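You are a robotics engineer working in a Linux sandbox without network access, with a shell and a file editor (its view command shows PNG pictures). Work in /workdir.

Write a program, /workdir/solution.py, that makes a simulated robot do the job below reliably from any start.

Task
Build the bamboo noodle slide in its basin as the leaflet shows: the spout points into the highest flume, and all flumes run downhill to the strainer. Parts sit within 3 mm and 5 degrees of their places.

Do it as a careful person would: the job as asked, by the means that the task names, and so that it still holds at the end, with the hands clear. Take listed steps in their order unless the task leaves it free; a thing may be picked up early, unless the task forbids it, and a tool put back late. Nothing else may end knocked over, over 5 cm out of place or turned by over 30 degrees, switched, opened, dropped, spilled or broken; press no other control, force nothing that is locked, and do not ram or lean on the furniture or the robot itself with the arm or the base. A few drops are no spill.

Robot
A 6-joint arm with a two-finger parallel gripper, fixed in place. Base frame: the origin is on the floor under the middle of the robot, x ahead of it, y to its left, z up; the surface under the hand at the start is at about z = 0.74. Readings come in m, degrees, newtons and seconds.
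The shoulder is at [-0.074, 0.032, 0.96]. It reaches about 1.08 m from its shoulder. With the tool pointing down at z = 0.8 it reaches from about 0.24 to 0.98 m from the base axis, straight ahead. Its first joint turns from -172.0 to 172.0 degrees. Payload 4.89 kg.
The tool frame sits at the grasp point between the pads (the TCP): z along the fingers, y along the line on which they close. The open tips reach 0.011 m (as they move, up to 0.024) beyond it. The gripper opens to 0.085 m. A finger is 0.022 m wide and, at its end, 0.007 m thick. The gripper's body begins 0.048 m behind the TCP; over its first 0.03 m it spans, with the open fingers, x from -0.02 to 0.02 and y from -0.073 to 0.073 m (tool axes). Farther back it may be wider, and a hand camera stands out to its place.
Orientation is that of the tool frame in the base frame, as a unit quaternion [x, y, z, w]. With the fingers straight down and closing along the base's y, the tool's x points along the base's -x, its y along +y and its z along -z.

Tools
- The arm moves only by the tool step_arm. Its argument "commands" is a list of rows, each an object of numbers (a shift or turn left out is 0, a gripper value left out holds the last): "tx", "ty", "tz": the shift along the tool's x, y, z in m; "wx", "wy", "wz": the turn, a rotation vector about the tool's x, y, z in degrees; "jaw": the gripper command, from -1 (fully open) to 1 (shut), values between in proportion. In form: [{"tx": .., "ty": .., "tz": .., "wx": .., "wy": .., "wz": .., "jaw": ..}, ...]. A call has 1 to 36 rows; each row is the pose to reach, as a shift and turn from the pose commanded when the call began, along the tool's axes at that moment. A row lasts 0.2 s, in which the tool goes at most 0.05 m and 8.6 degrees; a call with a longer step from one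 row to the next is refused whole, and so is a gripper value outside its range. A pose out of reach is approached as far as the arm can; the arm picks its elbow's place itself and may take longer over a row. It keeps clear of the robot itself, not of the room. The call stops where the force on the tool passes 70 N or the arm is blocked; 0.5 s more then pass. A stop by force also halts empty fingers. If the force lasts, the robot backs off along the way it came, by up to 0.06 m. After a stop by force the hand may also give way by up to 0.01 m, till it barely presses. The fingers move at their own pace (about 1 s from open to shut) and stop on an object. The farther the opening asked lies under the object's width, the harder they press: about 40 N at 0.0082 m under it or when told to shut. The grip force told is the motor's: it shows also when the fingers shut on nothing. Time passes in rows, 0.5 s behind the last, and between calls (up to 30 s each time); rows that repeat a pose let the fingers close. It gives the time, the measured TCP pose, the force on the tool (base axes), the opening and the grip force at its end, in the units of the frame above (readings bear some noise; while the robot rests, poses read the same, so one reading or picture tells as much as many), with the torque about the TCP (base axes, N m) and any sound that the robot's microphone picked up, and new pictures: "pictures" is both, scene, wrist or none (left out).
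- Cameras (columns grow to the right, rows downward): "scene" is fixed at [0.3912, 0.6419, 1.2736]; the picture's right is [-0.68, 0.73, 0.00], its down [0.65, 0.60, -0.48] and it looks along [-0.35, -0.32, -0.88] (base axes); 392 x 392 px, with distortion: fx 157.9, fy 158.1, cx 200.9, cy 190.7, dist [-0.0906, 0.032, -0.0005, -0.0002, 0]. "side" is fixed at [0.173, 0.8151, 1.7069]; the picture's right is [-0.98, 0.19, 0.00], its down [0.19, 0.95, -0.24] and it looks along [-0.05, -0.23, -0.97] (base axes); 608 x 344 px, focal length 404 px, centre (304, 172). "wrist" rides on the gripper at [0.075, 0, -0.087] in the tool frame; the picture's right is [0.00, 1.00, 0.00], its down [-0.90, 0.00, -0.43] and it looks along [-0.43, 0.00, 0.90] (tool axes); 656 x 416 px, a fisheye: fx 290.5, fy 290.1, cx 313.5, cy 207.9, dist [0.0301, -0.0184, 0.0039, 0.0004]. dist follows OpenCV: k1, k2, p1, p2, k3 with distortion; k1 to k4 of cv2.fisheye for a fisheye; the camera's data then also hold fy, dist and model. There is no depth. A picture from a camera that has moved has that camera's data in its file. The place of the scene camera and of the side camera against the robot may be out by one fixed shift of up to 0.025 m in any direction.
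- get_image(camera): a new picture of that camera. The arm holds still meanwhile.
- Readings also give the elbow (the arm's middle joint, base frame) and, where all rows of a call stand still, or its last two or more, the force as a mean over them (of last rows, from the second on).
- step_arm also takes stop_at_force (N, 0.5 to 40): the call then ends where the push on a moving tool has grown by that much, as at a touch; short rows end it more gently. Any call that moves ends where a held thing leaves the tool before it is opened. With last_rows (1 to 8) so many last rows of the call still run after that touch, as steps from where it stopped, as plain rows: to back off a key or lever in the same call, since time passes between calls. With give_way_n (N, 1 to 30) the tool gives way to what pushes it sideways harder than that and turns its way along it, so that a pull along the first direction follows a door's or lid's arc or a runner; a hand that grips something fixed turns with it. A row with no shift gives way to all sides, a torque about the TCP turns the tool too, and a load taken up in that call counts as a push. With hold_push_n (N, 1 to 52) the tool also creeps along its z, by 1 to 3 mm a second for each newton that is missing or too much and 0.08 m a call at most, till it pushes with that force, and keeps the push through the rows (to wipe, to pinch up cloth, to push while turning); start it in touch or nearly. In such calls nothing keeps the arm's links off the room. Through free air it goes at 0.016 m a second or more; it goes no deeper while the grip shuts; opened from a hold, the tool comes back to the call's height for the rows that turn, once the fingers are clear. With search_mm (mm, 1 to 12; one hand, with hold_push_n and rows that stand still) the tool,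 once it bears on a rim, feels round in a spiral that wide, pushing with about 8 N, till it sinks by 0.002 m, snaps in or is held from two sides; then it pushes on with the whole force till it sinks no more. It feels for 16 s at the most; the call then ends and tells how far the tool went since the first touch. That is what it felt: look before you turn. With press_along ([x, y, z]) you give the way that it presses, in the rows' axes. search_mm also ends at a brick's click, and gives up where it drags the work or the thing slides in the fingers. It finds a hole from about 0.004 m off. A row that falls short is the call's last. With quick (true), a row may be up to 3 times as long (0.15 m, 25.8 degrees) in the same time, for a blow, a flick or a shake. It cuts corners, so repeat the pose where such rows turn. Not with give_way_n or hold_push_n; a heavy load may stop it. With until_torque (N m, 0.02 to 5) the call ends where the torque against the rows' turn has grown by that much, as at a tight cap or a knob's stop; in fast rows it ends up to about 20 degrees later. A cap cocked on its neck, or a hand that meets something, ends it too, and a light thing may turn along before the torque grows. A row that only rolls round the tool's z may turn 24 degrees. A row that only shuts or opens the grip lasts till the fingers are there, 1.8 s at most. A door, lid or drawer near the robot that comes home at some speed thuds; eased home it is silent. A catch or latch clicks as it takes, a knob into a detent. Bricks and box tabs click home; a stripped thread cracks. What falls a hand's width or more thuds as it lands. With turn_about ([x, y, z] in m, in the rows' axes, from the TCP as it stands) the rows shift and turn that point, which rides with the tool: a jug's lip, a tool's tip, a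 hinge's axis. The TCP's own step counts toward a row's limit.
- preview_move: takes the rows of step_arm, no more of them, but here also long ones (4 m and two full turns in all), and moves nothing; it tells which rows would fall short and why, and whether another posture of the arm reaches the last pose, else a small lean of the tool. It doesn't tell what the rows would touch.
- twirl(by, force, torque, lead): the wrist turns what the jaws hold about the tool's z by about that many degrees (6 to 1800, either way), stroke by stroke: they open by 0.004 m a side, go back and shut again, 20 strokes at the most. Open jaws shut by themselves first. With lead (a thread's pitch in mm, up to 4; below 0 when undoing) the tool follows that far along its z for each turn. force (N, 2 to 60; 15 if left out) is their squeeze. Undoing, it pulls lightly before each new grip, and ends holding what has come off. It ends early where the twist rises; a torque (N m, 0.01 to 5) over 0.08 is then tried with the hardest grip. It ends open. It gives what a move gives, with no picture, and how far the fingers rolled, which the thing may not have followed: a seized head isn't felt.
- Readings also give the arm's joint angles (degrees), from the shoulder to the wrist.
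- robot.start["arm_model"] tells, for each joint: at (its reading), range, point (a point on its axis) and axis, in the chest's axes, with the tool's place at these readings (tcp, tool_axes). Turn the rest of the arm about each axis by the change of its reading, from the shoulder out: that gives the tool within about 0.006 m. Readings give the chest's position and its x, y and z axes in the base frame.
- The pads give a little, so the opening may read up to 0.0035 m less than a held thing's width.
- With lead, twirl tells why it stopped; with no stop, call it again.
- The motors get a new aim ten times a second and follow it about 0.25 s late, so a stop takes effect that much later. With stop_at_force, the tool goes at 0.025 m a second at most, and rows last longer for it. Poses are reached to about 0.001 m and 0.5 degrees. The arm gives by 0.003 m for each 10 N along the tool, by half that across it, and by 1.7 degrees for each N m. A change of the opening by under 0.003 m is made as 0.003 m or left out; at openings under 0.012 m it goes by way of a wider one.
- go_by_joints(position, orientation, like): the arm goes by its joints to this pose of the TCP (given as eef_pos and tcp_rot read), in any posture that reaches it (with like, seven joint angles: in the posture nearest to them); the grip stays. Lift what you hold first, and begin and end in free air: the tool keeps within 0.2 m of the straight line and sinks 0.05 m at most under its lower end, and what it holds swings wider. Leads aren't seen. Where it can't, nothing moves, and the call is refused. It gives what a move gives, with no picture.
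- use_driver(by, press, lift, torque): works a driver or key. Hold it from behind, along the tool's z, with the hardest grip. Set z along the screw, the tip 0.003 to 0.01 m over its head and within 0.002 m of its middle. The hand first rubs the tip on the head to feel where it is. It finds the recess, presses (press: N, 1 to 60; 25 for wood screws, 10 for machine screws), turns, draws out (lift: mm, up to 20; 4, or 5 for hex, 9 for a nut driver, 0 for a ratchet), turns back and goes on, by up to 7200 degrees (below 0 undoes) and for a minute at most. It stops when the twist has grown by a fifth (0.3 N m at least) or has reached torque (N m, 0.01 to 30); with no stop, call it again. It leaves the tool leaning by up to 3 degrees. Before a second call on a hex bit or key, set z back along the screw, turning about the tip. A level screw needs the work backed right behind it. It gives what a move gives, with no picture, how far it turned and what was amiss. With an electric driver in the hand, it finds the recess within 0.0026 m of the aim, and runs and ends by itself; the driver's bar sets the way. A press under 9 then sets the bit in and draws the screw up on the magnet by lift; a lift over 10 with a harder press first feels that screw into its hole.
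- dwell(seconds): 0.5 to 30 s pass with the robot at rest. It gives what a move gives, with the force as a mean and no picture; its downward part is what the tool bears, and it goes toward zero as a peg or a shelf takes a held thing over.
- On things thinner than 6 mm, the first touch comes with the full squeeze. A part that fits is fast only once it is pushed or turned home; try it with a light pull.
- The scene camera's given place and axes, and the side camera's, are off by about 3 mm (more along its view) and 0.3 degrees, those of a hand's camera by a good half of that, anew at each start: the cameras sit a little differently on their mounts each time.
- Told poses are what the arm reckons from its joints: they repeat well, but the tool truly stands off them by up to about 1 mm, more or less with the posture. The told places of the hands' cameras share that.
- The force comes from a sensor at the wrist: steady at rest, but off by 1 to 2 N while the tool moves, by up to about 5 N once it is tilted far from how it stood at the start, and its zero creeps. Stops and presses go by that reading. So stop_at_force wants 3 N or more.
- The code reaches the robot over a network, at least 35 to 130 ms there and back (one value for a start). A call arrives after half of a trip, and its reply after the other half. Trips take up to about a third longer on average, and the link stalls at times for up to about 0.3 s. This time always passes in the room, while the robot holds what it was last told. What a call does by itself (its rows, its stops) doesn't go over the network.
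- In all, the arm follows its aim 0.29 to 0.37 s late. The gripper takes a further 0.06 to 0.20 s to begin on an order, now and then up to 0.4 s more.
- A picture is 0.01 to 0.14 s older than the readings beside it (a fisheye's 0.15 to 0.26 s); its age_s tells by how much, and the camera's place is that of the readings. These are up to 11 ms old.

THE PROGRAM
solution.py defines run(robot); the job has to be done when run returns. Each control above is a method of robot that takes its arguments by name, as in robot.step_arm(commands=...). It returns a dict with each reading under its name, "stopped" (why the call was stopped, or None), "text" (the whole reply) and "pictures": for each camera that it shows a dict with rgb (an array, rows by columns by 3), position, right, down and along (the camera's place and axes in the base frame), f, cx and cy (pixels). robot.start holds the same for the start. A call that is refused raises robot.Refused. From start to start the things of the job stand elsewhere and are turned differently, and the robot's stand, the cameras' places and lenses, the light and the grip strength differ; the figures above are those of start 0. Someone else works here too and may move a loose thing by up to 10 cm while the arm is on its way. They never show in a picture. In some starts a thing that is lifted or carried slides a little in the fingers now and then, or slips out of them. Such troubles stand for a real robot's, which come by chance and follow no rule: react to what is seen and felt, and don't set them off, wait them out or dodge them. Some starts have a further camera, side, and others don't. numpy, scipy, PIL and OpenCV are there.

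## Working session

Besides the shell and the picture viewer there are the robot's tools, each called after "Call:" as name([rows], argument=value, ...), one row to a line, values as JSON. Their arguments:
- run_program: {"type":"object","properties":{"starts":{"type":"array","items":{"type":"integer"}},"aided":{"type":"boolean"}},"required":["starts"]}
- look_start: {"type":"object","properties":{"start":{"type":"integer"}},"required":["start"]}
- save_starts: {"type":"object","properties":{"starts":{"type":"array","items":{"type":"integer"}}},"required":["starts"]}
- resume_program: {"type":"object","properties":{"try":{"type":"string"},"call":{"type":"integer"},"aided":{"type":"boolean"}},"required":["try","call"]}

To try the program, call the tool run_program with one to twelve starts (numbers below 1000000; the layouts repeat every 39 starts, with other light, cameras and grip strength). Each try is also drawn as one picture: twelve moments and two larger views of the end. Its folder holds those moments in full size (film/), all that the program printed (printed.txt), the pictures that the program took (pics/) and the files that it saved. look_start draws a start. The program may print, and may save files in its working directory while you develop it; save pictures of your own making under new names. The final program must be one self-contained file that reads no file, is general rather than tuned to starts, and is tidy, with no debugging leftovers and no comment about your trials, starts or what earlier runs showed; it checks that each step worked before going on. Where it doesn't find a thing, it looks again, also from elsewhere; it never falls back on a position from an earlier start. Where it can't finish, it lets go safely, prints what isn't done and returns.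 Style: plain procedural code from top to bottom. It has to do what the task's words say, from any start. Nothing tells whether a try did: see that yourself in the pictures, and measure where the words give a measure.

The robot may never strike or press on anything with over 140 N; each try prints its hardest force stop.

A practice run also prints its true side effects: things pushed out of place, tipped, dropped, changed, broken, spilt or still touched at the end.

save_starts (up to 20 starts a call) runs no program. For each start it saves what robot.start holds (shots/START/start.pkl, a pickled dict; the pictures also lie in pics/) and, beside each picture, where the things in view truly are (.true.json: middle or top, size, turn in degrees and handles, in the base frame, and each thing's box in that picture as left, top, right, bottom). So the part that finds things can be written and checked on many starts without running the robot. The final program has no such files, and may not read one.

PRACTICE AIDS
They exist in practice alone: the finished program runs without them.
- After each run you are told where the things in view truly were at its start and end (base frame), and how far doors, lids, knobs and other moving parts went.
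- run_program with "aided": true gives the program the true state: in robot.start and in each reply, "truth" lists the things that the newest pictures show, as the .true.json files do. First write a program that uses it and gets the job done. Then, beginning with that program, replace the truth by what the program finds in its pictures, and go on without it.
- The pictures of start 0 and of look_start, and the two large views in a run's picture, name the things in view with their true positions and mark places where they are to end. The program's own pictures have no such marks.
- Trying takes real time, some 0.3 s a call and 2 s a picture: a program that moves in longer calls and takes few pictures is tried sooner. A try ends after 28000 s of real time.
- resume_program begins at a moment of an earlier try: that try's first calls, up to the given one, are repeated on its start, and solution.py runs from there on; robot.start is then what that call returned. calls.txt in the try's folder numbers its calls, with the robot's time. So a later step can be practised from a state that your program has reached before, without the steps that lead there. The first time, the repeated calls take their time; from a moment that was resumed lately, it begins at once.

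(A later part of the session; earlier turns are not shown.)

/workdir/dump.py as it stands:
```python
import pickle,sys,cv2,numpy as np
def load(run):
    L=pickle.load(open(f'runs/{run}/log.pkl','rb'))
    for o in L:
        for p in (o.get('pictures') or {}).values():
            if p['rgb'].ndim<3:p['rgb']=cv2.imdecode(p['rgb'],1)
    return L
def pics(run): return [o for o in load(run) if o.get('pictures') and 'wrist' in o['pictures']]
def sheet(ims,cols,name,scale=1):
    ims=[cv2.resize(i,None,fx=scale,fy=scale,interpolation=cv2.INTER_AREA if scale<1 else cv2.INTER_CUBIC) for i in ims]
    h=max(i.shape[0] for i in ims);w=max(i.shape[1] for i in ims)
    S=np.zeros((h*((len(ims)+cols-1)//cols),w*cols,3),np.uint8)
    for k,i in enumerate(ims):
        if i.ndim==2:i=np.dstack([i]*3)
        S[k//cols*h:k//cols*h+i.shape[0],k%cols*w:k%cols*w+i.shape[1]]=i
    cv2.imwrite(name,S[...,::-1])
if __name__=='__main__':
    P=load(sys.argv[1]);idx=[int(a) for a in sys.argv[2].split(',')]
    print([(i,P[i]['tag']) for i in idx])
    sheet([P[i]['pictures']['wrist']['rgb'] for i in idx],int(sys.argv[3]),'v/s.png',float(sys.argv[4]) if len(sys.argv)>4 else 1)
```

```bash
cd /workdir; cat src/f_find.py src/g_job.py
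```

```text
# ---------------------------------------------------------------- finding things
def where_posts_show(picture, table):
    """Roughly where the scene camera sees green parts, or None."""
    rows, columns = np.nonzero(likeness(without_cast(picture["rgb"], True))[..., GREEN] > 0.9)
    rays = (np.outer((columns - picture["cx"]) / picture["f"], picture["right"])
            + np.outer((rows - picture["cy"]) / picture["f"], picture["down"]) + picture["along"])
    rays = rays[rays[:, 2] < -0.1]
    places = picture["position"] + rays * (table + 0.04 - picture["position"][2]) / rays[:, 2:]
    places = places[np.linalg.norm(places[:, :2], axis=1) < 0.9]
    return np.median(places, axis=0) if len(places) > 30 else None


def basin_guesses(view, table):
    """Poses at which a white ring and pegs show in a picture, with how well they do."""
    pitch = 0.002
    grid = plane_grid(view["pose"][:3, 3], 0.45, pitch, table + BASIN_FLOOR + 0.005)
    pixels = project(view, grid).astype(np.float32)
    light = np.log(cv2.remap(view["light"], pixels, None, cv2.INTER_LINEAR) + 10)
    bright = cv2.GaussianBlur(light, (0, 0), 0.8) - cv2.GaussianBlur(light, (0, 0), 3)
    bright = ramp(bright, 0, 0.08) * pick_pixels(view["likes"][..., 0] * view["free"], pixels)
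    thin = cv2.dilate(bright, np.ones((2, 2)))
    ring = sum(np.roll(layer, -np.rint(p[1::-1] / pitch).astype(int), (0, 1)) * sign / 24
               for layer, radius, sign in ((thin, 0.0274, 1), (bright, 0.019, -1)) for p in circle(radius, 0, 24))
    peaks = np.argwhere((ring == ndimage.maximum_filter(ring, 15)) & (ring > 0.35))
    spots = cv2.blur(bright, (3, 3))
    spots = cv2.dilate(spots, np.ones((3, 3))) - cv2.blur(bright, (13, 13))
    yaws = np.arange(0, 360, 1.5)
    offsets = (BASIN_PEGS - BASIN_RING) @ spin(yaws)[:, :2, :2].transpose(0, 2, 1) / pitch
    guesses = []
    for row, column in peaks:
        pegs = pick_pixels(spots, offsets + (column, row)).mean(1)
        R = spin(yaws[np.argmax(pegs)])
        guesses.append((ring[row, column] * pegs.max(), frame((*(grid[row, column, :2] - R[:2, :2] @ BASIN_RING), table), R)))
    return guesses


def find_basin(views, table):
    guesses = [(score, pose, view) for view in views for score, pose in basin_guesses(view, table) if score > 0.2]
    for _, pose, view in sorted(guesses, key=lambda guess: -guess[0])[:4]:
        basin = {"kind": "basin", "pose": pose}
        fit([view], [basin], [], (8, 8, 4, 0.5, 0.5, 4), (5, 4, 3, 2))
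        if judge([view], basin, [])[2] > 0.7:
            return {"kind": "basin", "pose": frame((*basin["pose"][:2, 3], table), spin(heading(basin["pose"][:3, 0])))}
    return None


def find_leaflet(views, basin):
    """The sheet leans behind one of the basin's long sides: its white margin stands out from the table."""
    def contrast(poses, points, inward):
        total = 0
        for view in views:
            inside, outside = (project(view, (points + side * inward) @ poses[:, :3, :3].transpose(0, 2, 1)
                                       + poses[:, None, :3, 3]) for side in (0.004, -0.005))
            light, plain = view["light"], view["likes"][..., 0] * view["free"]
            step = np.clip((pick_pixels(light, inside) - pick_pixels(light, outside)) / 20, -1, 1)
            total = total + np.mean(step * pick_pixels(plain, inside) * pick_pixels(plain, outside), axis=1)
        return total / len(views)

    slope = np.array([0, 0.589, 0.808])
    poses = np.array([basin["pose"] @ frame(R=spin(side)) @ frame((0, distance, 0), spin(yaw)) for side in (0, 180)
                      for distance in np.arange(0.115, 0.22, 0.002) for yaw in np.arange(-15, 15.1, 0.75)])
    scores = contrast(poses, np.outer(np.linspace(-0.14, 0.14, 40), (1, 0, 0)), slope)
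    if scores.max() < 0.25:
        return None
    poses = np.array([poses[np.argmax(scores)] @ frame((x, 0, 0)) for x in np.arange(-0.12, 0.12, 0.002)])
    sides = np.array([(x, 0, 0) + s * slope for x in (-0.21, 0.21) for s in np.linspace(0.005, 0.09, 12)])
    scores = (contrast(poses, sides, -np.sign(sides) * (1, 0, 0))
              + 3 * contrast(poses, np.outer(np.linspace(-0.21, 0.21, 106), (1, 0, 0)), slope))
    return {"kind": "leaflet", "pose": poses[np.argmax(scores)]}


def unexplained(view, known):
    """For each pixel and colour: positive where it speaks for a part not yet known, negative where against."""
    drawing = draw(view, known, known)
    colours = drawing["colours"][drawing["faces"]]
    taken = cv2.dilate(((colours > 0) & (colours < WHITE)).astype(np.uint8), np.ones((3, 3)))
    plain = view["likes"][..., :1]
    evidence = 1.3 * view["likes"] - 0.7 * plain - 0.3
    evidence[..., :1] = 1 - 2 * plain
    return evidence * (view["free"] & (taken == 0))[..., None]


def resting_poses(kind, tilts):
    """Poses of a part that rests on the plane z = 0 with its middle over the origin."""
    model = shape(kind)
    middle = np.average(model["middles"], 0, model["areas"])
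    poses = []
    for tilt in tilts:
        R = Rotation.from_euler("zyx", tilt, degrees=True).as_matrix()
        shift = -R @ middle
        shift[2] = -(model["quads"] @ R[2]).min()
        alike = kind in ROUND and abs(R[2, 2]) > 0.99
        poses.append([frame(R=spin(yaw)) @ frame(shift, R) for yaw in ([0] if alike else range(0, 360, 10))])
    return poses, middle


def search(views, kind, tilts, known, centre, radius):
    """The part of this kind that best accounts for what the known things leave unexplained, or None."""
    model = shape(kind)
    evidence = [unexplained(view, known) for view in views]
    probes = np.searchsorted(np.cumsum(model["areas"]), (np.arange(90) + 0.5) / 90 * model["areas"].sum())
    rests, middle = resting_poses(kind, tilts)
    guesses = []
    for turns in rests:
        cells = plane_grid(centre, radius, 0.005, centre[2]).reshape(-1, 3)
        height = apply(turns[0], middle)
        votes = [pick_pixels(cv2.dilate(e[..., 0], np.ones((5, 5))), project(view, cells + height))
                 for view, e in zip(views, evidence)]
        cells = cells[(np.sum(votes, 0) > 0.5) & (np.sum(votes, 0) > 0.3 * np.sum(np.abs(votes), 0))]
        for T in turns if len(cells) else []:
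            points = cells[:, None] + apply(T, model["middles"][probes])
            normals, colours = model["normals"][probes] @ T[:3, :3].T, model["colours"][probes]
            scores = np.zeros(len(cells))
            for view, e in zip(views, evidence):
                rays = view["pose"][:3, 3] - cells - height
                facing = np.maximum(unit(rays) @ normals.T, 0)
                votes = pick_pixels(e, project(view, points))[:, np.arange(len(probes)), colours]
                scores += np.sum(np.maximum(votes, may_glare(colours, normals) - 1.0) * facing, 1)
            guesses.append((scores.max(), shifted(T, cells[np.argmax(scores)])))
    best, tried = None, []
    for score, pose in sorted(guesses, key=lambda guess: -guess[0]):
        if score < 0.75 * max(guess[0] for guess in guesses) or score <= 0 or len(tried) == 6:
            break
        if any(np.abs(pose - other)[:3, :3].max() < 0.45 and np.abs(pose - other)[:3, 3].max() < 0.04 for other in tried):
            continue
        tried.append(pose)
        part = {"kind": kind, "pose": pose, "step": None}
        fit(views, [part], known, STANDING if len(tilts) == 1 else FALLEN, (7, 5, 3, 2),
            frame(apply(pose, middle)))
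        pixels, coloured, outlined = judge(views, part, known)
        part["rating"] = coloured * outlined
        if pixels > 300 and coloured > 0.6 and outlined > 0.4 and (best is None or part["rating"] > best["rating"]):
            best = part
    return best


# ---------------------------------------------------------------- looking
def look(robot, world):
    reply = robot.step_arm(commands=[{"tx": 0.0}], pictures="wrist")
    take_in(world, reply)
    return make_view(reply, world["mount"])


def look_from(robot, world, site, stands):
    """Pictures from some stands, given as x, y, z and the hand's turn in a frame; or from as near them as can be."""
    views = []
    for x, y, z, yaw in stands:
        for share, more in [(share, more) for share in (1, 0.75, 0.5, 0) for more in (0, 25, -25)]:
            goal = site @ frame((x * share, y * share, z), spin(yaw + more - 90) @ FINGERS_DOWN)
            if clearance(world, goal[None], OPEN, obstacles(world))[0] > 0.02 and travel(robot, world, goal, OPEN):
                views.append(look(robot, world))
                break
    return views


def work_site(world):
    """The basin's frame, turned so that y points to the leaflet."""
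    pose = world["basin"]["pose"]
    behind = world["leaflet"] and pose[:3, 1] @ world["leaflet"]["pose"][:3, 1] < 0
    return pose @ frame(R=spin(180 if behind else 0))


def on_table(world, part):
    return part["pose"][2, 2] > 0.999 and abs(part["pose"][2, 3] - world["table"]) < 0.003


def refit(world, views, part, spread, reaches=(7, 5, 3, 2), axes=None):
    """Fits a part anew near where it is thought to be.  False, and no change, where it doesn't show there.

    Edges pull it in from nearby only.  As long as the fit is not a good one, it starts over from farther off.
    """
    others = things_but(world, part)
    axes = part["pose"] if axes is None else axes
    spread = np.array([*spread[:5], 0 if part["kind"] in ROUND else spread[5]])
    rng = np.random.default_rng(0)
    best, (pixels, coloured, outlined) = part, (0, 0, 0)
    for tries in range(20):
        leaps = rng.normal(0, spread * (1, 1, 1, 2.5, 2.5, 2.5), (4, 6)) * (rng.random((4, 6)) < 0.6)
        trials = [{**part, "pose": axes @ motion(leap) @ np.linalg.inv(axes) @ best["pose"]} for leap in leaps]
        scores = [n * (share - 0.5) * (1 + found) for n, share, found in
                  (judge(views[:2], trial, others) for trial in trials if tries)]
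        trial = trials[np.argmax(scores)] if tries else dict(part)
        fit(views, [trial], others, spread, reaches, axes)
        verdict = judge(views, trial, others)
        if not tries or verdict[0] > 0.6 * pixels and verdict[1] * verdict[2] > coloured * outlined + 0.02:
            best, (pixels, coloured, outlined) = trial, verdict
        if coloured * outlined > 0.8 - 0.01 * tries:
            break
    shows = pixels > 100 and coloured > 0.45 and outlined > 0.45
    if shows:
        part["pose"] = best["pose"]
    return shows


def refit_loose(world, views, part):
    return refit(world, views, part, STANDING if on_table(world, part) else FALLEN)


def refit_slide(world, views, spread=(1.5, 1.5, 0, 0, 0, 0.5), reaches=(3, 2, 2), mount_spread=(0,) * 6):
    """Fits the basin and all that is built in it as one, and the camera's mount if that is given a spread."""
    group = [world["basin"]] + [part for part in world["parts"] if part["step"] is not None]
    world["mount"] = world["mount"] @ fit(views, group, things_but(world, *group), spread, reaches, None, mount_spread)[0]
    return judge(views, world["basin"], things_but(world, world["basin"]))


def check_the_rest(world, view):
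    """A part that is gone from its place may stand anywhere, also in the arm's way."""
    for part in world["parts"]:
        if part is not world["held"]:
            pixels, coloured, _ = judge([view], part, things_but(world, part))
            if pixels > 500 and coloured < 0.3:
                raise Setback(f"the {part['kind']} is gone from its place")


def is_seated(world, part, step):
    off = np.linalg.inv(step_pose(world, step)) @ part["pose"]
    turned = 0 if part["kind"] in ROUND else abs(heading(off[:3, 0]))
    return np.linalg.norm(off[:3, 3]) < 0.0027 and angle_between(off[:3, 2], UP) < 3 and turned < 3.5


def book_in(world, part, step):
    """Counts a part as built in if it sits at the place of a step."""
    part["step"] = step if is_seated(world, part, step) else None
    if part["step"] is not None:
        part["pose"] = step_pose(world, step)
    return part["step"] is not None


def open_steps(world):
    return [step for step in range(len(STEPS)) if all(part["step"] != step for part in world["parts"])]


def missing(world):
    return [kind for kind in BY_SIZE for _ in range(sum(step[0] == kind for step in STEPS)
                                                    - sum(part["kind"] == kind for part in world["parts"]))]


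def locate_basin(robot, world):
    """Looks down from high up, first where the scene camera sees the kit, until the basin shows."""
    if world["tool"][2, 3] < world["table"] + HIGH:
        rise(robot, world, world["table"] + HIGH - world["tool"][2, 3])
    spots = [world["tool"][:3, 3]]
    hint = where_posts_show(robot.start["pictures"]["scene"], world["table"])
    if hint is not None:
        spots = [hint, (hint + spots[0]) / 2] + spots
    yaw = heading(world["tool"][:3, 0]) + 90
    for spot in spots:
        for more in (0, 90, -90, 180):
            views = look_from(robot, world, frame((*spot[:2], world["table"])), [(0, 0, HIGH, yaw + more)])
            world["basin"] = find_basin(views, world["table"])
            if world["basin"]:
                return
    raise Setback("the basin was not found")


def locate_leaflet(robot, world):
    site = world["basin"]["pose"]
    if (heading(site[:3, 0]) - heading(world["tool"][:3, 0])) % 360 > 180:
        site = site @ frame(R=spin(180))
    for yaws in ((0, 180), (90, -90), (30, 150)):
        views = look_from(robot, world, site, [(0, 0, HIGH, yaw) for yaw in yaws])
        refit_slide(world, views, (8, 8, 0, 0, 0, 3), (6, 4, 3, 2), MOUNT)
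        world["leaflet"] = find_leaflet(views, world["basin"]) if views else None
        if world["leaflet"]:
            return


def find_missing(world, views):
    """Searches the pictures for the parts that are not accounted for: at their steps, standing, or fallen."""
    centre = world["basin"]["pose"][:3, 3]
    for kind in missing(world):
        part = search(views, kind, [(0, 0, 0)], things_but(world), centre, 0.45)
        if part:
            world["parts"].append(part)


def survey(robot, world):
    """Looks the table over, checks what is known and finds what is missing.  Returns the pictures."""
    views = look_from(robot, world, work_site(world), OVERVIEW)
    refit_slide(world, views, (3, 3, 0, 0, 0, 1), (5, 3, 2))
    for part in sorted(world["parts"], key=lambda part: -part["pose"][2, 3]):
        if covered(world, part):
            continue
        if not (refit_loose(world, views, part) if part["step"] is None else refit(world, views, part, SEATED)):
            forget(world, part)
        elif part["step"] is not None:
            book_in(world, part, part["step"])
    find_missing(world, views)
    for stands in SECOND_LOOKS:
        if missing(world):
            more = look_from(robot, world, work_site(world), stands)
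            find_missing(world, more)
            views += more
    return views


def calibrate(robot, world, views):
    """Seen from close by with the hand turned three ways, the basin tells how the camera sits on its mount."""
    views = views + look_from(robot, world, work_site(world), CLOSE_LOOKS)
    refit_slide(world, views, (5, 5, 0, 0, 0, 2), (5, 3, 2, 2), MOUNT)
    for part in world["parts"]:
        refit_loose(world, views, part)
    footprints = [balls(thing["kind"], thing["pose"])[:, :2] for thing in things_but(world, world["leaflet"])]
    world["kit area"] = cv2.convexHull(np.vstack(footprints).astype(np.float32))


# ---------------------------------------------------------------- taking and setting down
def take(robot, world, plan):
    """Grips the part of a plan and lifts it.  False where it stands elsewhere, so that a new plan is needed."""
    part, hold = plan["part"], plan["hold"]
    planned = part["pose"]
    if not travel(robot, world, shifted(planned @ hold, HOVER * UP), plan["width"] + APPROACH):
        raise Setback(f"there is no way to the {part['kind']}")
    view = look(robot, world)
    part["tried"] = [*part.get("tried", []), world["tool"]]
    if not refit_loose(world, [view], part):
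        raise Setback(f"the {part['kind']} is not where it was")
    check_the_rest(world, view)
    if np.abs(balls(part["kind"], part["pose"]) - balls(part["kind"], planned)).max() > 0.005:
        part["tried"] = []
        return False
    pick = part["pose"] @ hold
    glide(robot, world, shifted(pick, HOVER * UP))
    touched = feel_down(robot, world, HOVER, 5)
    if not touched and refit_loose(world, [look(robot, world)], part):
        if np.linalg.norm((part["pose"] @ hold - world["tool"])[:3, 3]) < 0.004:
            in_hand = np.linalg.inv(world["tool"]) @ part["pose"]
            set_opening(robot, world, 0)
            if abs(world["opening"] - plan["width"]) < 0.003:
                world.update({"held": part, "in hand": in_hand, "grip": world["opening"], "origin": part["pose"]})
                part["step"] = None
                rise(robot, world, LIFT)
                return True
            set_opening(robot, world, plan["width"] + APPROACH)
    rise(robot, world, HOVER)
    raise Setback(f"the fingers did not get round the {part['kind']}")


def measure(robot, world):
    """Finds how the held part sits in the fingers, and where the basin is, in one picture."""
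    part, view = world["held"], look(robot, world)
    closing, axis = world["tool"][:3, 1], part["pose"][:3, 2]
    axis = unit(axis - closing * (axis @ closing))
    pads = apply(world["tool"], (tip_travel(world["grip"]) - 0.008) * UP)
    axes = frame(pads, np.column_stack([np.cross(closing, axis), closing, axis]))
    spread = (3, 1, 3, 0.5, 4, 1 if part["kind"] == "flume" else 8)
    if refit(world, [view], part, spread, (12, 8, 5, 3, 2), axes):
        world["in hand"] = np.linalg.inv(world["tool"]) @ part["pose"]
    refit_slide(world, [view])


def over(world, goal, height):
    """The tool pose that has the held part straight over a goal, which is given in the basin's frame."""
    return shifted(world["basin"]["pose"] @ goal @ np.linalg.inv(world["in hand"]), height * UP)


def carry(robot, world, goals):
    """Brings the held part over one of the goals, and returns that one in the basin's frame; or None."""
    goals = np.linalg.inv(world["basin"]["pose"]) @ goals
    for tries in range(4):
        best = best_goal(world, world["basin"]["pose"] @ goals, np.linalg.inv(world["in hand"]), world["grip"],
                         obstacles(world, world["held"]), world["tool"])
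        if best is None:
            return None
        goal = np.linalg.inv(world["basin"]["pose"]) @ best[0]
        off = np.linalg.inv(over(world, goal, SIGHT)) @ world["tool"]
        if tries and np.linalg.norm(off[:3, 3]) < 0.006 and np.trace(off[:3, :3]) > 2.997:
            return goal
        if not travel(robot, world, over(world, goal, SIGHT)):
            return None
        measure(robot, world)
    return None


def seat(robot, world, goal):
    """Lowers the held part onto its goal and presses it home.  Where it lands on a peg's top, it tries beside."""
    for nudge in NUDGES:
        glide(robot, world, over(world, goal, NEAR))
        measure(robot, world)
        glide(robot, world, shifted(over(world, goal, NEAR), nudge))
        if feel_down(robot, world, NEAR + 0.008, 8):
            feel_down(robot, world, 0.015, 12)
        if abs((world["tool"] - over(world, goal, 0))[2, 3]) < 0.0025:
            return True
        rise(robot, world, max((over(world, goal, NEAR) - world["tool"])[2, 3], 0.005))
    return False


def let_go(robot, world):
    world["held"] = None
    set_opening(robot, world, world["grip"] + RELEASE)
    rise(robot, world, HOVER)


def put_back(robot, world):
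    """Sets the held part down where it came from or on a free place; failing that, lowers it where it is."""
    part = world["held"]
    for goals in [world["origin"][None]] + [alike(part["kind"], pose) for pose in free_places(world, part)[:8]]:
        goal = carry(robot, world, goals)
        if goal is not None:
            glide(robot, world, over(world, goal, SIGHT))
            break
    feel_down(robot, world, world["tool"][2, 3] - world["table"], 5)
    let_go(robot, world)


def transfer(robot, world, plan):
    """Carries out a plan, and checks in a picture that the part ends where it should."""
    part, step = plan["part"], plan["step"]
    if not take(robot, world, plan):
        return
    goal = carry(robot, world, plan["goals"])
    if goal is None or not seat(robot, world, goal):
        raise Setback(f"the {part['kind']} could not be set in its place")
    let_go(robot, world)
    part["pose"] = world["basin"]["pose"] @ goal
    view = look(robot, world)
    refit_slide(world, [view])
    if not refit(world, [view], part, STANDING if step is None else SEATED):
        raise Setback(f"the {part['kind']} did not stay where it was put")
    if step is not None and not book_in(world, part, step):
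        part["step"] = step
        raise Setback(f"the {part['kind']} may not sit right")
    check_the_rest(world, view)


# ---------------------------------------------------------------- the job
def work(robot, world):
    """Does what is due next.  True once all steps are done and a last look has borne that out."""
    if world["held"]:
        put_back(robot, world)
    if world["basin"] is None:
        locate_basin(robot, world)
        locate_leaflet(robot, world)
    if world["unsure"] or not open_steps(world):
        views = survey(robot, world)
        if world["kit area"] is None:
            calibrate(robot, world, views)
        world["unsure"] = False
        if not open_steps(world):
            return True
    step = open_steps(world)[0]
    plan = plan_step(world, step) or plan_detour(world, step)
    if plan is None:
        raise Setback(f"no {STEPS[step][0]} can be brought to its place")
    transfer(robot, world, plan)
    return False


def withdraw(robot, world):
    """Leaves the hand empty, open and well above the table."""
    if world["held"]:
        put_back(robot, world)
    if world["basin"]:
        look_from(robot, world, work_site(world), [(0, -0.1, HIGH, 0)])


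def run(robot):
    start = robot.start
    world = {"table": TABLE_HEIGHT, "shoulder": np.add(start["chest position"], start["arm_model"]["point"][0]),
             "mount": np.eye(4), "basin": None, "leaflet": None, "kit area": None, "parts": [], "held": None,
             "unsure": True}
    take_in(world, start)
    in_a_row = 0
    for _ in range(5 * len(STEPS)):
        try:
            if work(robot, world):
                break
            in_a_row = 0
        except Setback as setback:
            print(f"Setback: {setback}.")
            world["unsure"] = True
            in_a_row += 1
            if in_a_row == 4:
                break
    for _ in range(2):
        try:
            withdraw(robot, world)
            break
        except Setback as setback:
            print(f"Setback: {setback}.")
    if open_steps(world):
        print("Not done:", ", ".join(f"step {step + 1} ({STEPS[step][0]})" for step in open_steps(world)))
```

```bash
cd /workdir; cat src/z_dbg.py; cat ev.py; cat ov2.py; cat lab.py; ls; ls runs | tail -30
```

```text
# ================================================================ DEBUG
import pickle as _pk, time as _tm, traceback as _tb, sys as _sys, copy as _cp
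_L0=_sys._getframe().f_lineno;_OUT=[];_LOG=[];_W=[None];_TR=[None];_print=print
def _d(*a): _OUT.append(' '.join(map(str,a)))
def print(*a): _d('PRINT',*a);_print(('[%d] '%len(_LOG)+' '.join(map(str,a)))[:70])
def _mv(T): return np.round(np.r_[T[:3,3]*1000,Rotation.from_matrix(T[:3,:3]).as_rotvec(degrees=True)],1).tolist()
_NAMES={'short':'short post','medium':'medium post','tall':'tall post','riser':'riser','flume':'flume','cup':'spout cup','strainer':'strainer','basin':'basin','leaflet':'leaflet'}
def _conv(t):
    k=([v for n,v in _NAMES.items() if n in t['name']]+[t['name']])[0]
    R=spin(t['yaw']);p=np.array(t['centre']);p[2]=t['foot_top_z'][0]
    if k=='spout cup':p=p-R[:,0]*.0145
    if k=='leaflet':p=p-R[:,1]*.0965
    return dict(kind=k,pose=frame(p,R),tilt=t['tilt'])
def _err(t):
    C=[u for u in (_TR[0] or []) if u['kind']==t['kind']]
    if not C:return ''
    c=min(C,key=lambda u:np.linalg.norm((u['pose']-t['pose'])[:3,3]))
    return 'err %s %s tilt %s/%.1f'%(np.round((t['pose']-c['pose'])[:3,3]*1000,1).tolist(),'' if t['kind'] in ROUND else round(float(wrap(heading(t['pose'][:3,0])-heading(c['pose'][:3,0]))),1),c['tilt'],angle_between(t['pose'][:3,2],UP))
_STD=('time_s','eef_pos','tcp_rot','ft_force','ft_torque','gripper_width','grip_force','joint angles','elbow','chest position','chest axes','mean force',"joints allow a turn about the tool's z of")
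_take_in=take_in
def take_in(world,o):
    _W[0]=world
    tag='<'.join([f.name for f in _tb.extract_stack() if f.name in _TAGS and f.lineno<_L0][::-1][:3])
    e={k:v for k,v in o.items() if k!='pictures'};e['tag']=tag
    if o.get('pictures'):
        e['pictures']={c:{**p,'rgb':cv2.imencode('.png',np.ascontiguousarray(p['rgb']),[cv2.IMWRITE_PNG_COMPRESSION,1])[1]} for c,p in o['pictures'].items()}
        e['world']=_cp.deepcopy(world)
        if o.get('truth'):_TR[0]=[_conv(t) for t in o['truth']]
    _LOG.append(e)
    extra=[l[:70] for l in o['text'].split('\n') if l.split(':')[0] not in _STD and 'picture' not in l]
    _d('%3d %.1f'%(len(_LOG)-1,o['time_s']),tag,o['eef_pos'],'F',o['ft_force'],'w',o['gripper_width'],extra or '',o['stopped'] or '')
    _take_in(world,o)
_TAGS={'look','look_from','glide','feel_down','rise','travel','set_opening','take','measure','carry','seat','let_go','put_back','transfer','survey','calibrate','locate_basin','locate_leaflet'}
_judge=judge
_refit=refit
def refit(world,views,part,*a,**k):
    p=part['pose'];r=_refit(world,views,part,*a,**k)
    _d('      refit',part['kind'],r,'%d %.2f %.2f'%_judge(views,part,things_but(world,part)),'d',_mv(np.linalg.inv(p)@part['pose']),_err(part));return r
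_refit_slide=refit_slide
def refit_slide(world,views,*a,**k):
    p=world['basin']['pose'];r=_refit_slide(world,views,*a,**k)
    _d('      slide','%d %.2f %.2f'%r,np.array(_mv(np.linalg.inv(p)@world['basin']['pose']))[[0,1,5]].tolist(),_err(world['basin']),('mount',_mv(world['mount'])) if len(a)>2 else '');return r
_search=search
def search(views,kind,*a,**k):
    t=_tm.process_time();r=_search(views,kind,*a,**k)
    _d('      search',kind,'%.1fs'%(_tm.process_time()-t),(np.round(r['pose'][:3,3],3).tolist(),round(float(r['rating']),2),_err(r)) if r else None);return r
_transfer=transfer
def transfer(robot,world,plan):
    _d('STEP',plan['step'],plan['part']['kind'],'merit %.1f'%plan['merit'],'lean',round(angle_between(-(plan['part']['pose']@plan['hold'])[:3,2],UP)),round(angle_between(-(plan['goal']@plan['hold'])[:3,2],UP)))
    if plan['step'] is None:_print('[%d] aside'%len(_LOG),plan['part']['kind'])
    return _transfer(robot,world,plan)
_feel_down=feel_down
def feel_down(robot,world,*a):
    r=_feel_down(robot,world,*a)
    f=_sys._getframe(1)
    if f.f_code.co_name=='seat':_d('      depth',np.round((world['tool']-over(world,f.f_locals['goal'],0))[:3,3]*1000,1).tolist(),'nudge',f.f_locals['nudge']*1000)
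    return r
_run=run
def run(robot):
    try:_run(robot)
    except BaseException:
        _d(_tb.format_exc());raise
    finally:
        _d('cpu %.0f'%_tm.process_time())
        _pk.dump(_LOG,open('log.pkl','wb'));open('dbg.txt','w').write('\n'.join(_OUT)+'\n')
"""python ev.py RUNPREFIX: per-run summary from the logs"""
import glob,sys,re,pickle
import numpy as np
for d in sorted(glob.glob(f'runs/{sys.argv[1]}_*'),key=lambda d:int(d.split('start')[1])):
    try:T=open(d+'/dbg.txt').read().split('\n')
    except Exception as e: print(d,e);continue
    out=[];step=None;last=None
    for i,l in enumerate(T):
        if l.startswith('STEP'):step=l.split()[1]
        m=re.match(r'\s+depth \[(.*?)\]',l)
        if m and abs(float(m[1].split(',')[2]))>2.5 and 'depth' in T[i-2]:out.append(f'{step}:perch{m[1].split(",")[2]}')
        m=re.match(r'\s+refit (.*?) (True|False) (\d+) (\S+) (\S+) d \[(.*?)\](.*)',l)
        if m:
            dd=np.array(eval(m[6]));tag=[x for x in T[max(i-14,0):i] if re.match(r' *\d+ \d',x)][-1:] or ['0 0 ?'];tag=tag[0].split()
            if m[2]=='False':out.append(f'{step}:[{tag[0]}]NO {m[1][:5]} {m[3]} {m[4]} {m[5]}')
            elif 'measure' in tag[2] and (np.abs(dd[3:]).max()>2 or np.abs(dd[:3]).max()>3.5):out.append(f'{step}:slid{np.abs(dd[:3]).max():.0f}mm/{np.abs(dd[3:]).max():.0f}d')
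            elif 'measure' not in tag[2] and np.abs(dd[:3]).max()>6:out.append(f'{step}:[{tag[0]}]moved {m[1][:5]} {np.abs(dd[:3]).max():.0f}')
        if 'left the tool' in l:out.append(f'{step}:[{l.split()[0]}]SLIP z{float(l.split("]")[0].split(",")[-1])-.74:.3f}')
        if 'search' in l and 'None' in l:out.append(f'{step}:miss {l.split()[1]}')
    print(d.split('_')[1],T[-2],' '.join(out)[:420])
"""python ov2.py RUN:i,RUN:j cols scale [box]"""
from lab import *
ims=[];s=float(sys.argv[3])
for a in sys.argv[1].split(','):
    r,i=a.split(':');o=pickle.load(open(f'runs/{r}/log.pkl','rb'))[int(i)];p=o['pictures']['wrist'];p['rgb']=cv2.imdecode(p['rgb'],1);w=o['world'];v=make_view(o,w['mount'])
    if w['held']: w['held']['pose']=tool_pose(o)@w['in hand']
    box=list(map(int,sys.argv[4].split(','))) if len(sys.argv)>4 else None
    ims.append(overlay(v,things_but(w),int(s+.99),box) if things_but(w) else v['rgb'])
    if '-l' in sys.argv:
        v['rgb']=np.dstack([v['likes'][...,2]*.5+v['likes'][...,3]*.5,v['likes'][...,1],v['likes'][...,0]]).clip(0,1)*255;ims.append(overlay(v,things_but(w),int(s+.99),box))
sheet(ims,int(sys.argv[2]),'v/s.png',s/int(s+.99))
import sys,time,pickle
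from dump import load,pics,sheet
for f in('a_model','b_plan','c_move','d_shape','e_see','f_find','g_job'): exec(open(f'src/{f}.py').read())
_mv=make_view
def make_view(o,m=np.eye(4)):
    v=_mv(o,m);v['rgb']=o['pictures']['wrist']['rgb'];return v
NAMES={'short':'short post','medium':'medium post','tall':'tall post','riser':'riser','flume':'flume','cup':'spout cup','strainer':'strainer','basin':'basin','leaflet':'leaflet'}
def conv(t):
    k=[v for n,v in NAMES.items() if n in t['name']][0]
    R=spin(t['yaw']);p=np.array(t['centre']);p[2]=t['foot_top_z'][0]
    if k=='spout cup':p=p-R[:,0]*.0145
    if k=='leaflet':p=p-R[:,1]*.0965
    return dict(kind=k,pose=frame(p,R),tilt=t['tilt'],step=None)
def overlay(view,things,s=3,box=None,only=None):
    dr=draw(view,things,things)
    im=cv2.resize(view['rgb'].astype(np.uint8),None,fx=s,fy=s,interpolation=cv2.INTER_CUBIC)
    fr=cv2.resize(view['free'].astype(np.uint8),None,fx=s,fy=s,interpolation=cv2.INTER_NEAREST)
    im[(fr==0)&(cv2.dilate(fr,np.ones((3,3)))>0)]=(0,128,255)
    for t in (only or things):
        e=outline(view,t,dr)
        for p,o in zip(e['pixels'],e['out']):
            q=(p+.5)*s-.5
            cv2.circle(im,tuple(np.rint(q).astype(int).tolist()),1 if s>2 else 0,(255,0,255),-1)
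    if box is not None: im=im[max(box[1],0)*s:box[3]*s,max(box[0],0)*s:box[2]*s]
    return im
build.sh
dump.py
ev.py
lab.py
mont.py
ov.py
ov2.py
pics
runs
shots
solution.py
src
start0
t_ba.py
t_ba2.py
t_bias.py
t_col.py
t_col2.py
t_find.py
t_find2.py
t_hand.py
t_plan.py
t_rate.py
t_slide.py
t_x.py
t_zoom.py
tab.py
tab2.py
v
vis.py
007_start0
008_start1
008_start11
008_start13
008_start14
008_start3
008_start4
008_start7
008_start9
009_start0
009_start14
010_start14
011_start10
011_start15
011_start2
011_start20
011_start27
011_start29
011_start4
011_start5
012_start10
012_start15
012_start2
012_start20
012_start27
012_start29
012_start32
012_start35
012_start4
012_start5
```

```bash
cd /workdir; head -60 runs/012_start2/dbg.txt | cut -c1-200; echo ------; head -45 runs/011_start2/dbg.txt | cut -c1-200
```

```text
  0 0.0  [0.1597, 0.4787, 1.0675] F [0.0, 0.0, 0.0] w 0.0853  
  1 1.2 glide<rise<locate_basin [0.1597, 0.4786, 1.0695] F [0.0, -0.5, -0.3] w 0.0853  
  2 4.7 travel<look_from<locate_basin [0.3832, 0.1904, 1.0701] F [-0.4, -0.2, 0.2] w 0.0853  
  3 5.7 look<look_from<locate_basin [0.3832, 0.1905, 1.0701] F [-0.3, 0.1, -0.4] w 0.0853  
  4 8.8 travel<look_from<locate_leaflet [0.4987, 0.3293, 1.0703] F [-0.6, -0.4, -0.3] w 0.0853  
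  5 9.8 look<look_from<locate_leaflet [0.4988, 0.3292, 1.0704] F [-0.5, -0.6, 0.1] w 0.0853  
  6 14.8 travel<look_from<locate_leaflet [0.4981, 0.33, 1.0705] F [-0.1, -0.3, 0.5] w 0.0853  
  7 19.2 travel<look_from<locate_leaflet [0.4983, 0.3287, 1.0698] F [-0.3, -0.1, -0.3] w 0.0853  
  8 20.2 look<look_from<locate_leaflet [0.4983, 0.3287, 1.0698] F [-0.7, 0.0, -0.1] w 0.0853  
      slide 51977 1.00 0.72 [5.0, 1.5, 0.1] err [0.6, -0.2, -0.0] 0.0 tilt 0/0.0 ('mount', [0.0, 2.9, -5.9, 0.0, -0.0, -0.0])
  9 25.4 travel<look_from<survey [0.4427, 0.24, 1.0697] F [-0.1, -0.2, 0.3] w 0.0853  
 10 29.6 travel<look_from<survey [0.4044, 0.1765, 1.0707] F [0.0, 0.1, -0.1] w 0.0853  
 11 30.6 look<look_from<survey [0.4044, 0.1765, 1.0707] F [0.2, 0.0, -0.5] w 0.0853  
 12 32.8 travel<look_from<survey [0.3417, 0.2989, 1.0698] F [0.1, -0.4, -0.1] w 0.0853  
 13 33.8 look<look_from<survey [0.3418, 0.2987, 1.0698] F [0.2, -0.3, 0.1] w 0.0853  
 14 35.9 travel<look_from<survey [0.4244, 0.3953, 1.0686] F [-0.5, -0.7, -0.3] w 0.0853  
 15 36.9 look<look_from<survey [0.4244, 0.3952, 1.0686] F [-0.5, -0.7, -0.1] w 0.0853  
 16 39.2 travel<look_from<survey [0.5308, 0.5298, 1.0699] F [-0.4, -0.3, -0.1] w 0.0853  
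 17 40.2 look<look_from<survey [0.5308, 0.5297, 1.07] F [-0.5, -0.8, 0.1] w 0.0853  
 18 42.5 travel<look_from<survey [0.6445, 0.4165, 1.0705] F [-0.8, 0.1, 0.2] w 0.0853  
 19 43.5 look<look_from<survey [0.6443, 0.4167, 1.0706] F [-1.0, 0.0, 0.0] w 0.0853  
      slide 104525 1.00 0.70 [1.3, -0.9, -0.1] err [-0.9, -0.4, 0.0] -0.1 tilt 0/0.0 
      search flume 5.4s ([0.702, 0.519, 0.74], 0.58, 'err [1.9, 2.8, 0.0] -1.6 tilt 0/0.0')
      search flume 4.1s ([0.632, 0.448, 0.74], 0.53, 'err [-1.1, -0.3, 0.0] 0.5 tilt 0/0.0')
      search flume 3.5s ([0.384, 0.469, 0.74], 0.81, 'err [-0.5, 1.3, 0.0] 0.4 tilt 0/0.0')
      search strainer 0.2s ([0.583, 0.661, 0.74], 0.7, 'err [0.5, 2.7, 0.0]  tilt 0/0.0')
      search spout cup 2.1s ([0.536, 0.56, 0.74], 0.63, 'err [-1.1, 1.1, 0.0] 0.3 tilt 0/0.0')
      search riser 0.2s ([0.388, 0.145, 0.74], 0.52, 'err [-1.6, -1.5, 0.0]  tilt 0/0.0')
      search tall post 0.2s ([0.28, 0.261, 0.74], 0.57, 'err [-2.7, -1.8, 0.0]  tilt 0/0.0')
      search tall post 0.2s ([0.349, 0.219, 0.74], 0.57, 'err [-2.1, -1.8, 0.0]  tilt 0/0.0')
      search medium post 0.3s ([0.451, 0.135, 0.74], 0.58, 'err [-0.3, -1.8, 0.0]  tilt 0/0.0')
      search medium post 0.2s ([0.438, 0.049, 0.74], 0.65, 'err [-0.2, -2.9, 0.0]  tilt 0/0.0')
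      search short post 0.2s ([0.304, 0.197, 0.74], 0.72, 'err [-2.5, -2.2, 0.0]  tilt 0/0.0')
      search short post 0.2s ([0.259, 0.311, 0.74], 0.73, 'err [-3.3, -2.4, 0.0]  tilt 0/0.0')
 20 65.1 travel<look_from<calibrate [0.494, 0.3251, 0.9101] F [-0.4, -0.6, 0.5] w 0.0853  
 21 66.1 look<look_from<calibrate [0.494, 0.3251, 0.9102] F [-0.4, -0.9, 0.4] w 0.0853  
 22 71.0 travel<look_from<calibrate [0.4942, 0.3254, 0.9093] F [0.2, 0.0, 0.8] w 0.0853  
 23 72.0 look<look_from<calibrate [0.4942, 0.3254, 0.9095] F [-0.1, 0.2, 0.4] w 0.0853  
 24 76.9 travel<look_from<calibrate [0.4941, 0.3246, 0.9699] F [-0.6, -0.4, 0.0] w 0.0853  
 25 78.5 travel<look_from<calibrate [0.4939, 0.3244, 0.9104] F [-0.8, -0.1, 0.5] w 0.0853  
 26 79.5 look<look_from<calibrate [0.4939, 0.3244, 0.9106] F [-0.8, -0.4, 0.1] w 0.0853  
      slide 287058 1.00 0.69 [-0.2, -2.0, -0.0] err [-2.2, 1.1, 0.0] -0.1 tilt 0/0.0 ('mount', [-1.7, 2.4, -3.3, 0.3, 0.3, 0.0])
      refit flume True 15472 0.87 0.71 d [-2.1, 1.3, 0.0, 0.0, 0.0, 1.5] err [1.1, 5.2, 0.0] -0.1 tilt 0/0.0
      refit flume True 21521 0.89 0.72 d [-2.1, 2.8, 0.0, 0.0, -0.0, -0.4] err [-0.0, 3.0, 0.0] 0.2 tilt 0/0.0
      refit flume True 24562 0.93 0.90 d [1.6, -1.5, 0.0, -0.0, 0.0, 0.2] err [-2.7, 1.1, 0.0] 0.6 tilt 0/0.0
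      refit strainer True 4615 0.87 0.74 d [-1.6, 1.3, 0.0, 0.0, 0.0, 0.0] err [-1.1, 3.9, 0.0]  tilt 0/0.0
      refit spout cup True 7259 0.86 0.75 d [-3.0, -0.2, 0.0, -0.0, -0.0, 0.1] err [-1.2, 4.1, 0.0] 0.4 tilt 0/0.0
      refit riser True 11440 0.87 0.82 d [-0.1, 0.4, 0.0, 0.0, 0.0, -0.0] err [-1.7, -1.1, 0.0]  tilt 0/0.0
      refit tall post True 7858 0.86 0.77 d [0.1, 0.9, 0.0, 0.0, 0.0, -0.0] err [-2.6, -0.9, 0.0]  tilt 0/0.0
      refit tall post True 8541 0.87 0.83 d [-0.2, 0.6, 0.0, 0.0, 0.0, 0.0] err [-2.3, -1.3, 0.0]  tilt 0/0.0
      refit medium post True 3039 0.80 0.84 d [-1.2, 2.4, 0.0, -0.0, 0.0, -0.0] err [-1.6, 0.6, 0.0]  tilt 0/0.0
      refit medium post True 1209 0.87 0.93 d [-0.9, 2.7, 0.0, 0.0, 0.0, 0.0] err [-1.1, -0.2, 0.0]  tilt 0/0.0
      refit short post True 2383 0.87 0.90 d [0.3, 2.2, 0.0, 0.0, -0.0, -0.0] err [-2.2, -0.0, 0.0]  tilt 0/0.0
      refit short post True 2702 0.84 0.87 d [0.4, 1.7, 0.0, -0.0, -0.0, -0.0] err [-2.8, -0.8, 0.0]  tilt 0/0.0
STEP 0 strainer merit 17.8 lean 0 0
 27 111.5 travel<take<transfer [0.581, 0.6613, 0.8278] F [0.0, -0.2, 0.5] w 0.0724  
 28 112.5 look<take<transfer [0.5811, 0.6613, 0.828] F [-0.5, -0.3, 0.7] w 0.0724  
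      refit strainer True 8259 0.99 0.72 d [0.0, -5.4, 0.0, 0.0, -0.0, 0.0] err [-1.0, -1.5, 0.0]  tilt 0/0.0
STEP 0 strainer merit 17.7 lean 0 0
 29 116.5 travel<take<transfer [0.5806, 0.6568, 0.8278] F [-0.2, 0.0, 0.2] w 0.0724  
------
  0 0.0  [0.1597, 0.4787, 1.0675] F [0.0, 0.0, 0.0] w 0.0853  
  1 1.0 look<locate_basin [0.1597, 0.4787, 1.0675] F [-0.1, 0.3, 0.0] w 0.0853  
  2 2.3 glide<rise<locate_basin [0.1596, 0.4786, 1.07] F [-0.5, 0.4, -0.2] w 0.0853  
  3 5.8 travel<look_from<locate_basin [0.3839, 0.1906, 1.0696] F [-0.3, 0.1, 0.1] w 0.0853  
  4 6.8 look<look_from<locate_basin [0.3838, 0.1907, 1.0697] F [-0.3, 0.1, -0.1] w 0.0853  
  5 10.0 travel<look_from<locate_leaflet [0.4986, 0.3291, 1.07] F [-0.7, -0.3, 0.2] w 0.0853  
  6 11.0 look<look_from<locate_leaflet [0.4985, 0.329, 1.0701] F [-0.4, -0.2, 0.4] w 0.0853  
  7 15.8 travel<look_from<locate_leaflet [0.4987, 0.329, 1.0704] F [-0.9, -0.5, 0.1] w 0.0853  
  8 20.2 travel<look_from<locate_leaflet [0.4981, 0.3294, 1.0693] F [-0.5, -0.3, 0.3] w 0.0853  
  9 21.3 look<look_from<locate_leaflet [0.4981, 0.3294, 1.0693] F [-0.1, -0.4, 0.4] w 0.0853  
      slide 53205 1.00 0.74 [6.5, 0.4, -0.1] err [-1.0, -0.7, -0.0] -0.2 tilt 0/0.0 ('mount', [-0.3, 1.5, -0.5, -0.0, -0.0, 0.0])
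 10 26.4 travel<look_from<survey [0.4438, 0.243, 1.0695] F [-0.2, 0.1, 0.1] w 0.0853  
 11 30.8 travel<look_from<survey [0.4015, 0.1765, 1.0708] F [0.1, -0.2, 0.1] w 0.0853  
 12 31.8 look<look_from<survey [0.4015, 0.1765, 1.0708] F [-0.1, 0.0, -0.1] w 0.0853  
 13 34.0 travel<look_from<survey [0.3404, 0.2982, 1.0693] F [0.3, -0.6, 0.1] w 0.0853  
 14 35.0 look<look_from<survey [0.3403, 0.2981, 1.0694] F [0.4, -0.8, 0.3] w 0.0853  
 15 37.1 travel<look_from<survey [0.4235, 0.3952, 1.0697] F [-0.8, -0.8, 0.0] w 0.0853  
 16 38.1 look<look_from<survey [0.4235, 0.3951, 1.0698] F [-0.9, -1.0, 0.0] w 0.0853  
 17 40.4 travel<look_from<survey [0.5308, 0.5285, 1.0703] F [-0.4, -0.6, 0.4] w 0.0853  
 18 41.4 look<look_from<survey [0.5308, 0.5285, 1.0701] F [-0.7, -0.8, 0.2] w 0.0853  
 19 43.7 travel<look_from<survey [0.6435, 0.4156, 1.0708] F [-0.7, 0.3, 0.1] w 0.0853  
 20 44.7 look<look_from<survey [0.6433, 0.4159, 1.0708] F [-0.5, 0.3, 0.0] w 0.0853  
      slide 106787 1.00 0.73 [0.1, -0.2, -0.0] err [-1.1, -0.7, 0.0] -0.2 tilt 0/0.0 
      search flume 4.8s ([0.632, 0.447, 0.74], 0.83, 'err [-0.7, -0.9, 0.0] 0.4 tilt 0/0.0')
      search flume 4.2s ([0.699, 0.516, 0.74], 0.77, 'err [-0.7, -0.2, 0.0] 0.1 tilt 0/0.0')
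      search flume 3.6s ([0.385, 0.467, 0.74], 0.91, 'err [-0.3, -0.7, 0.0] 0.4 tilt 0/0.0')
      search strainer 0.2s ([0.581, 0.657, 0.74], 0.8, 'err [-0.6, -0.7, 0.0]  tilt 0/0.0')
      search spout cup 1.4s ([0.537, 0.558, 0.74], 0.67, 'err [-0.7, -0.1, 0.0] 0.2 tilt 0/0.0')
      search riser 0.2s ([0.389, 0.144, 0.74], 0.73, 'err [-0.7, -1.8, 0.0]  tilt 0/0.0')
      search tall post 0.2s ([0.35, 0.219, 0.74], 0.74, 'err [-0.8, -1.6, 0.0]  tilt 0/0.0')
      search tall post 0.2s ([0.282, 0.262, 0.74], 0.68, 'err [-0.6, -1.2, 0.0]  tilt 0/0.0')
      search medium post 0.2s ([0.45, 0.136, 0.74], 0.7, 'err [-0.7, -1.1, 0.0]  tilt 0/0.0')
      search medium post 0.2s ([0.438, 0.05, 0.74], 0.76, 'err [-0.3, -1.7, 0.0]  tilt 0/0.0')
      search short post 0.2s ([0.261, 0.311, 0.74], 0.74, 'err [-0.6, -1.9, 0.0]  tilt 0/0.0')
      search short post 0.2s ([0.306, 0.198, 0.74], 0.77, 'err [-0.7, -1.3, 0.0]  tilt 0/0.0')
 21 64.9 travel<look_from<calibrate [0.4937, 0.3236, 0.9101] F [-0.6, -0.6, 0.3] w 0.0853  
 22 65.9 look<look_from<calibrate [0.4938, 0.3236, 0.9103] F [-0.6, -0.7, 0.6] w 0.0853  
 23 70.8 travel<look_from<calibrate [0.4938, 0.3244, 0.91] F [0.3, -0.2, 0.7] w 0.0853  
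 24 71.8 look<look_from<calibrate [0.4939, 0.3244, 0.9102] F [0.2, 0.0, 0.3] w 0.0853  
 25 76.7 travel<look_from<calibrate [0.4938, 0.3244, 0.97] F [-0.2, -0.3, -0.3] w 0.0853  
 26 78.3 travel<look_from<calibrate [0.4947, 0.3249, 0.9101] F [-0.4, -0.1, 0.5] w 0.0853  
 27 79.3 look<look_from<calibrate [0.4947, 0.325, 0.9103] F [-0.2, -0.4, 0.5] w 0.0853  
      slide 292569 1.00 0.78 [0.0, -0.1, -0.0] err [-1.2, -0.6, 0.0] -0.2 tilt 0/0.0 ('mount', [-0.3, 0.8, -0.3, -0.1, -0.0, 0.1])
      refit flume True 23741 0.91 0.89 d [-0.2, 0.1, 0.0, 0.0, 0.0, -0.0] err [-0.8, -0.7, 0.0] 0.4 tilt 0/0.0
      refit flume True 15766 0.89 0.87 d [-0.2, 0.2, 0.0, 0.0, 0.0, -0.1] err [-0.7, 0.0, 0.0] 0.0 tilt 0/0.0
```

```bash
cd /workdir; cat dump.py; python ov2.py 012_start2:8,012_start2:11,012_start2:21,012_start2:28 2 1.5
```

```text
import pickle,sys,cv2,numpy as np
def load(run):
    L=pickle.load(open(f'runs/{run}/log.pkl','rb'))
    for o in L:
        for p in (o.get('pictures') or {}).values():
            if p['rgb'].ndim<3:p['rgb']=cv2.imdecode(p['rgb'],1)
    return L
def pics(run): return [o for o in load(run) if o.get('pictures') and 'wrist' in o['pictures']]
def sheet(ims,cols,name,scale=1):
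    ims=[cv2.resize(i,None,fx=scale,fy=scale,interpolation=cv2.INTER_AREA if scale<1 else cv2.INTER_CUBIC) for i in ims]
    h=max(i.shape[0] for i in ims);w=max(i.shape[1] for i in ims)
    S=np.zeros((h*((len(ims)+cols-1)//cols),w*cols,3),np.uint8)
    for k,i in enumerate(ims):
        if i.ndim==2:i=np.dstack([i]*3)
        S[k//cols*h:k//cols*h+i.shape[0],k%cols*w:k%cols*w+i.shape[1]]=i
    cv2.imwrite(name,S[...,::-1])
if __name__=='__main__':
    P=load(sys.argv[1]);idx=[int(a) for a in sys.argv[2].split(',')]
    print([(i,P[i]['tag']) for i in idx])
    sheet([P[i]['pictures']['wrist']['rgb'] for i in idx],int(sys.argv[3]),'v/s.png',float(sys.argv[4]) if len(sys.argv)>4 else 1)
```

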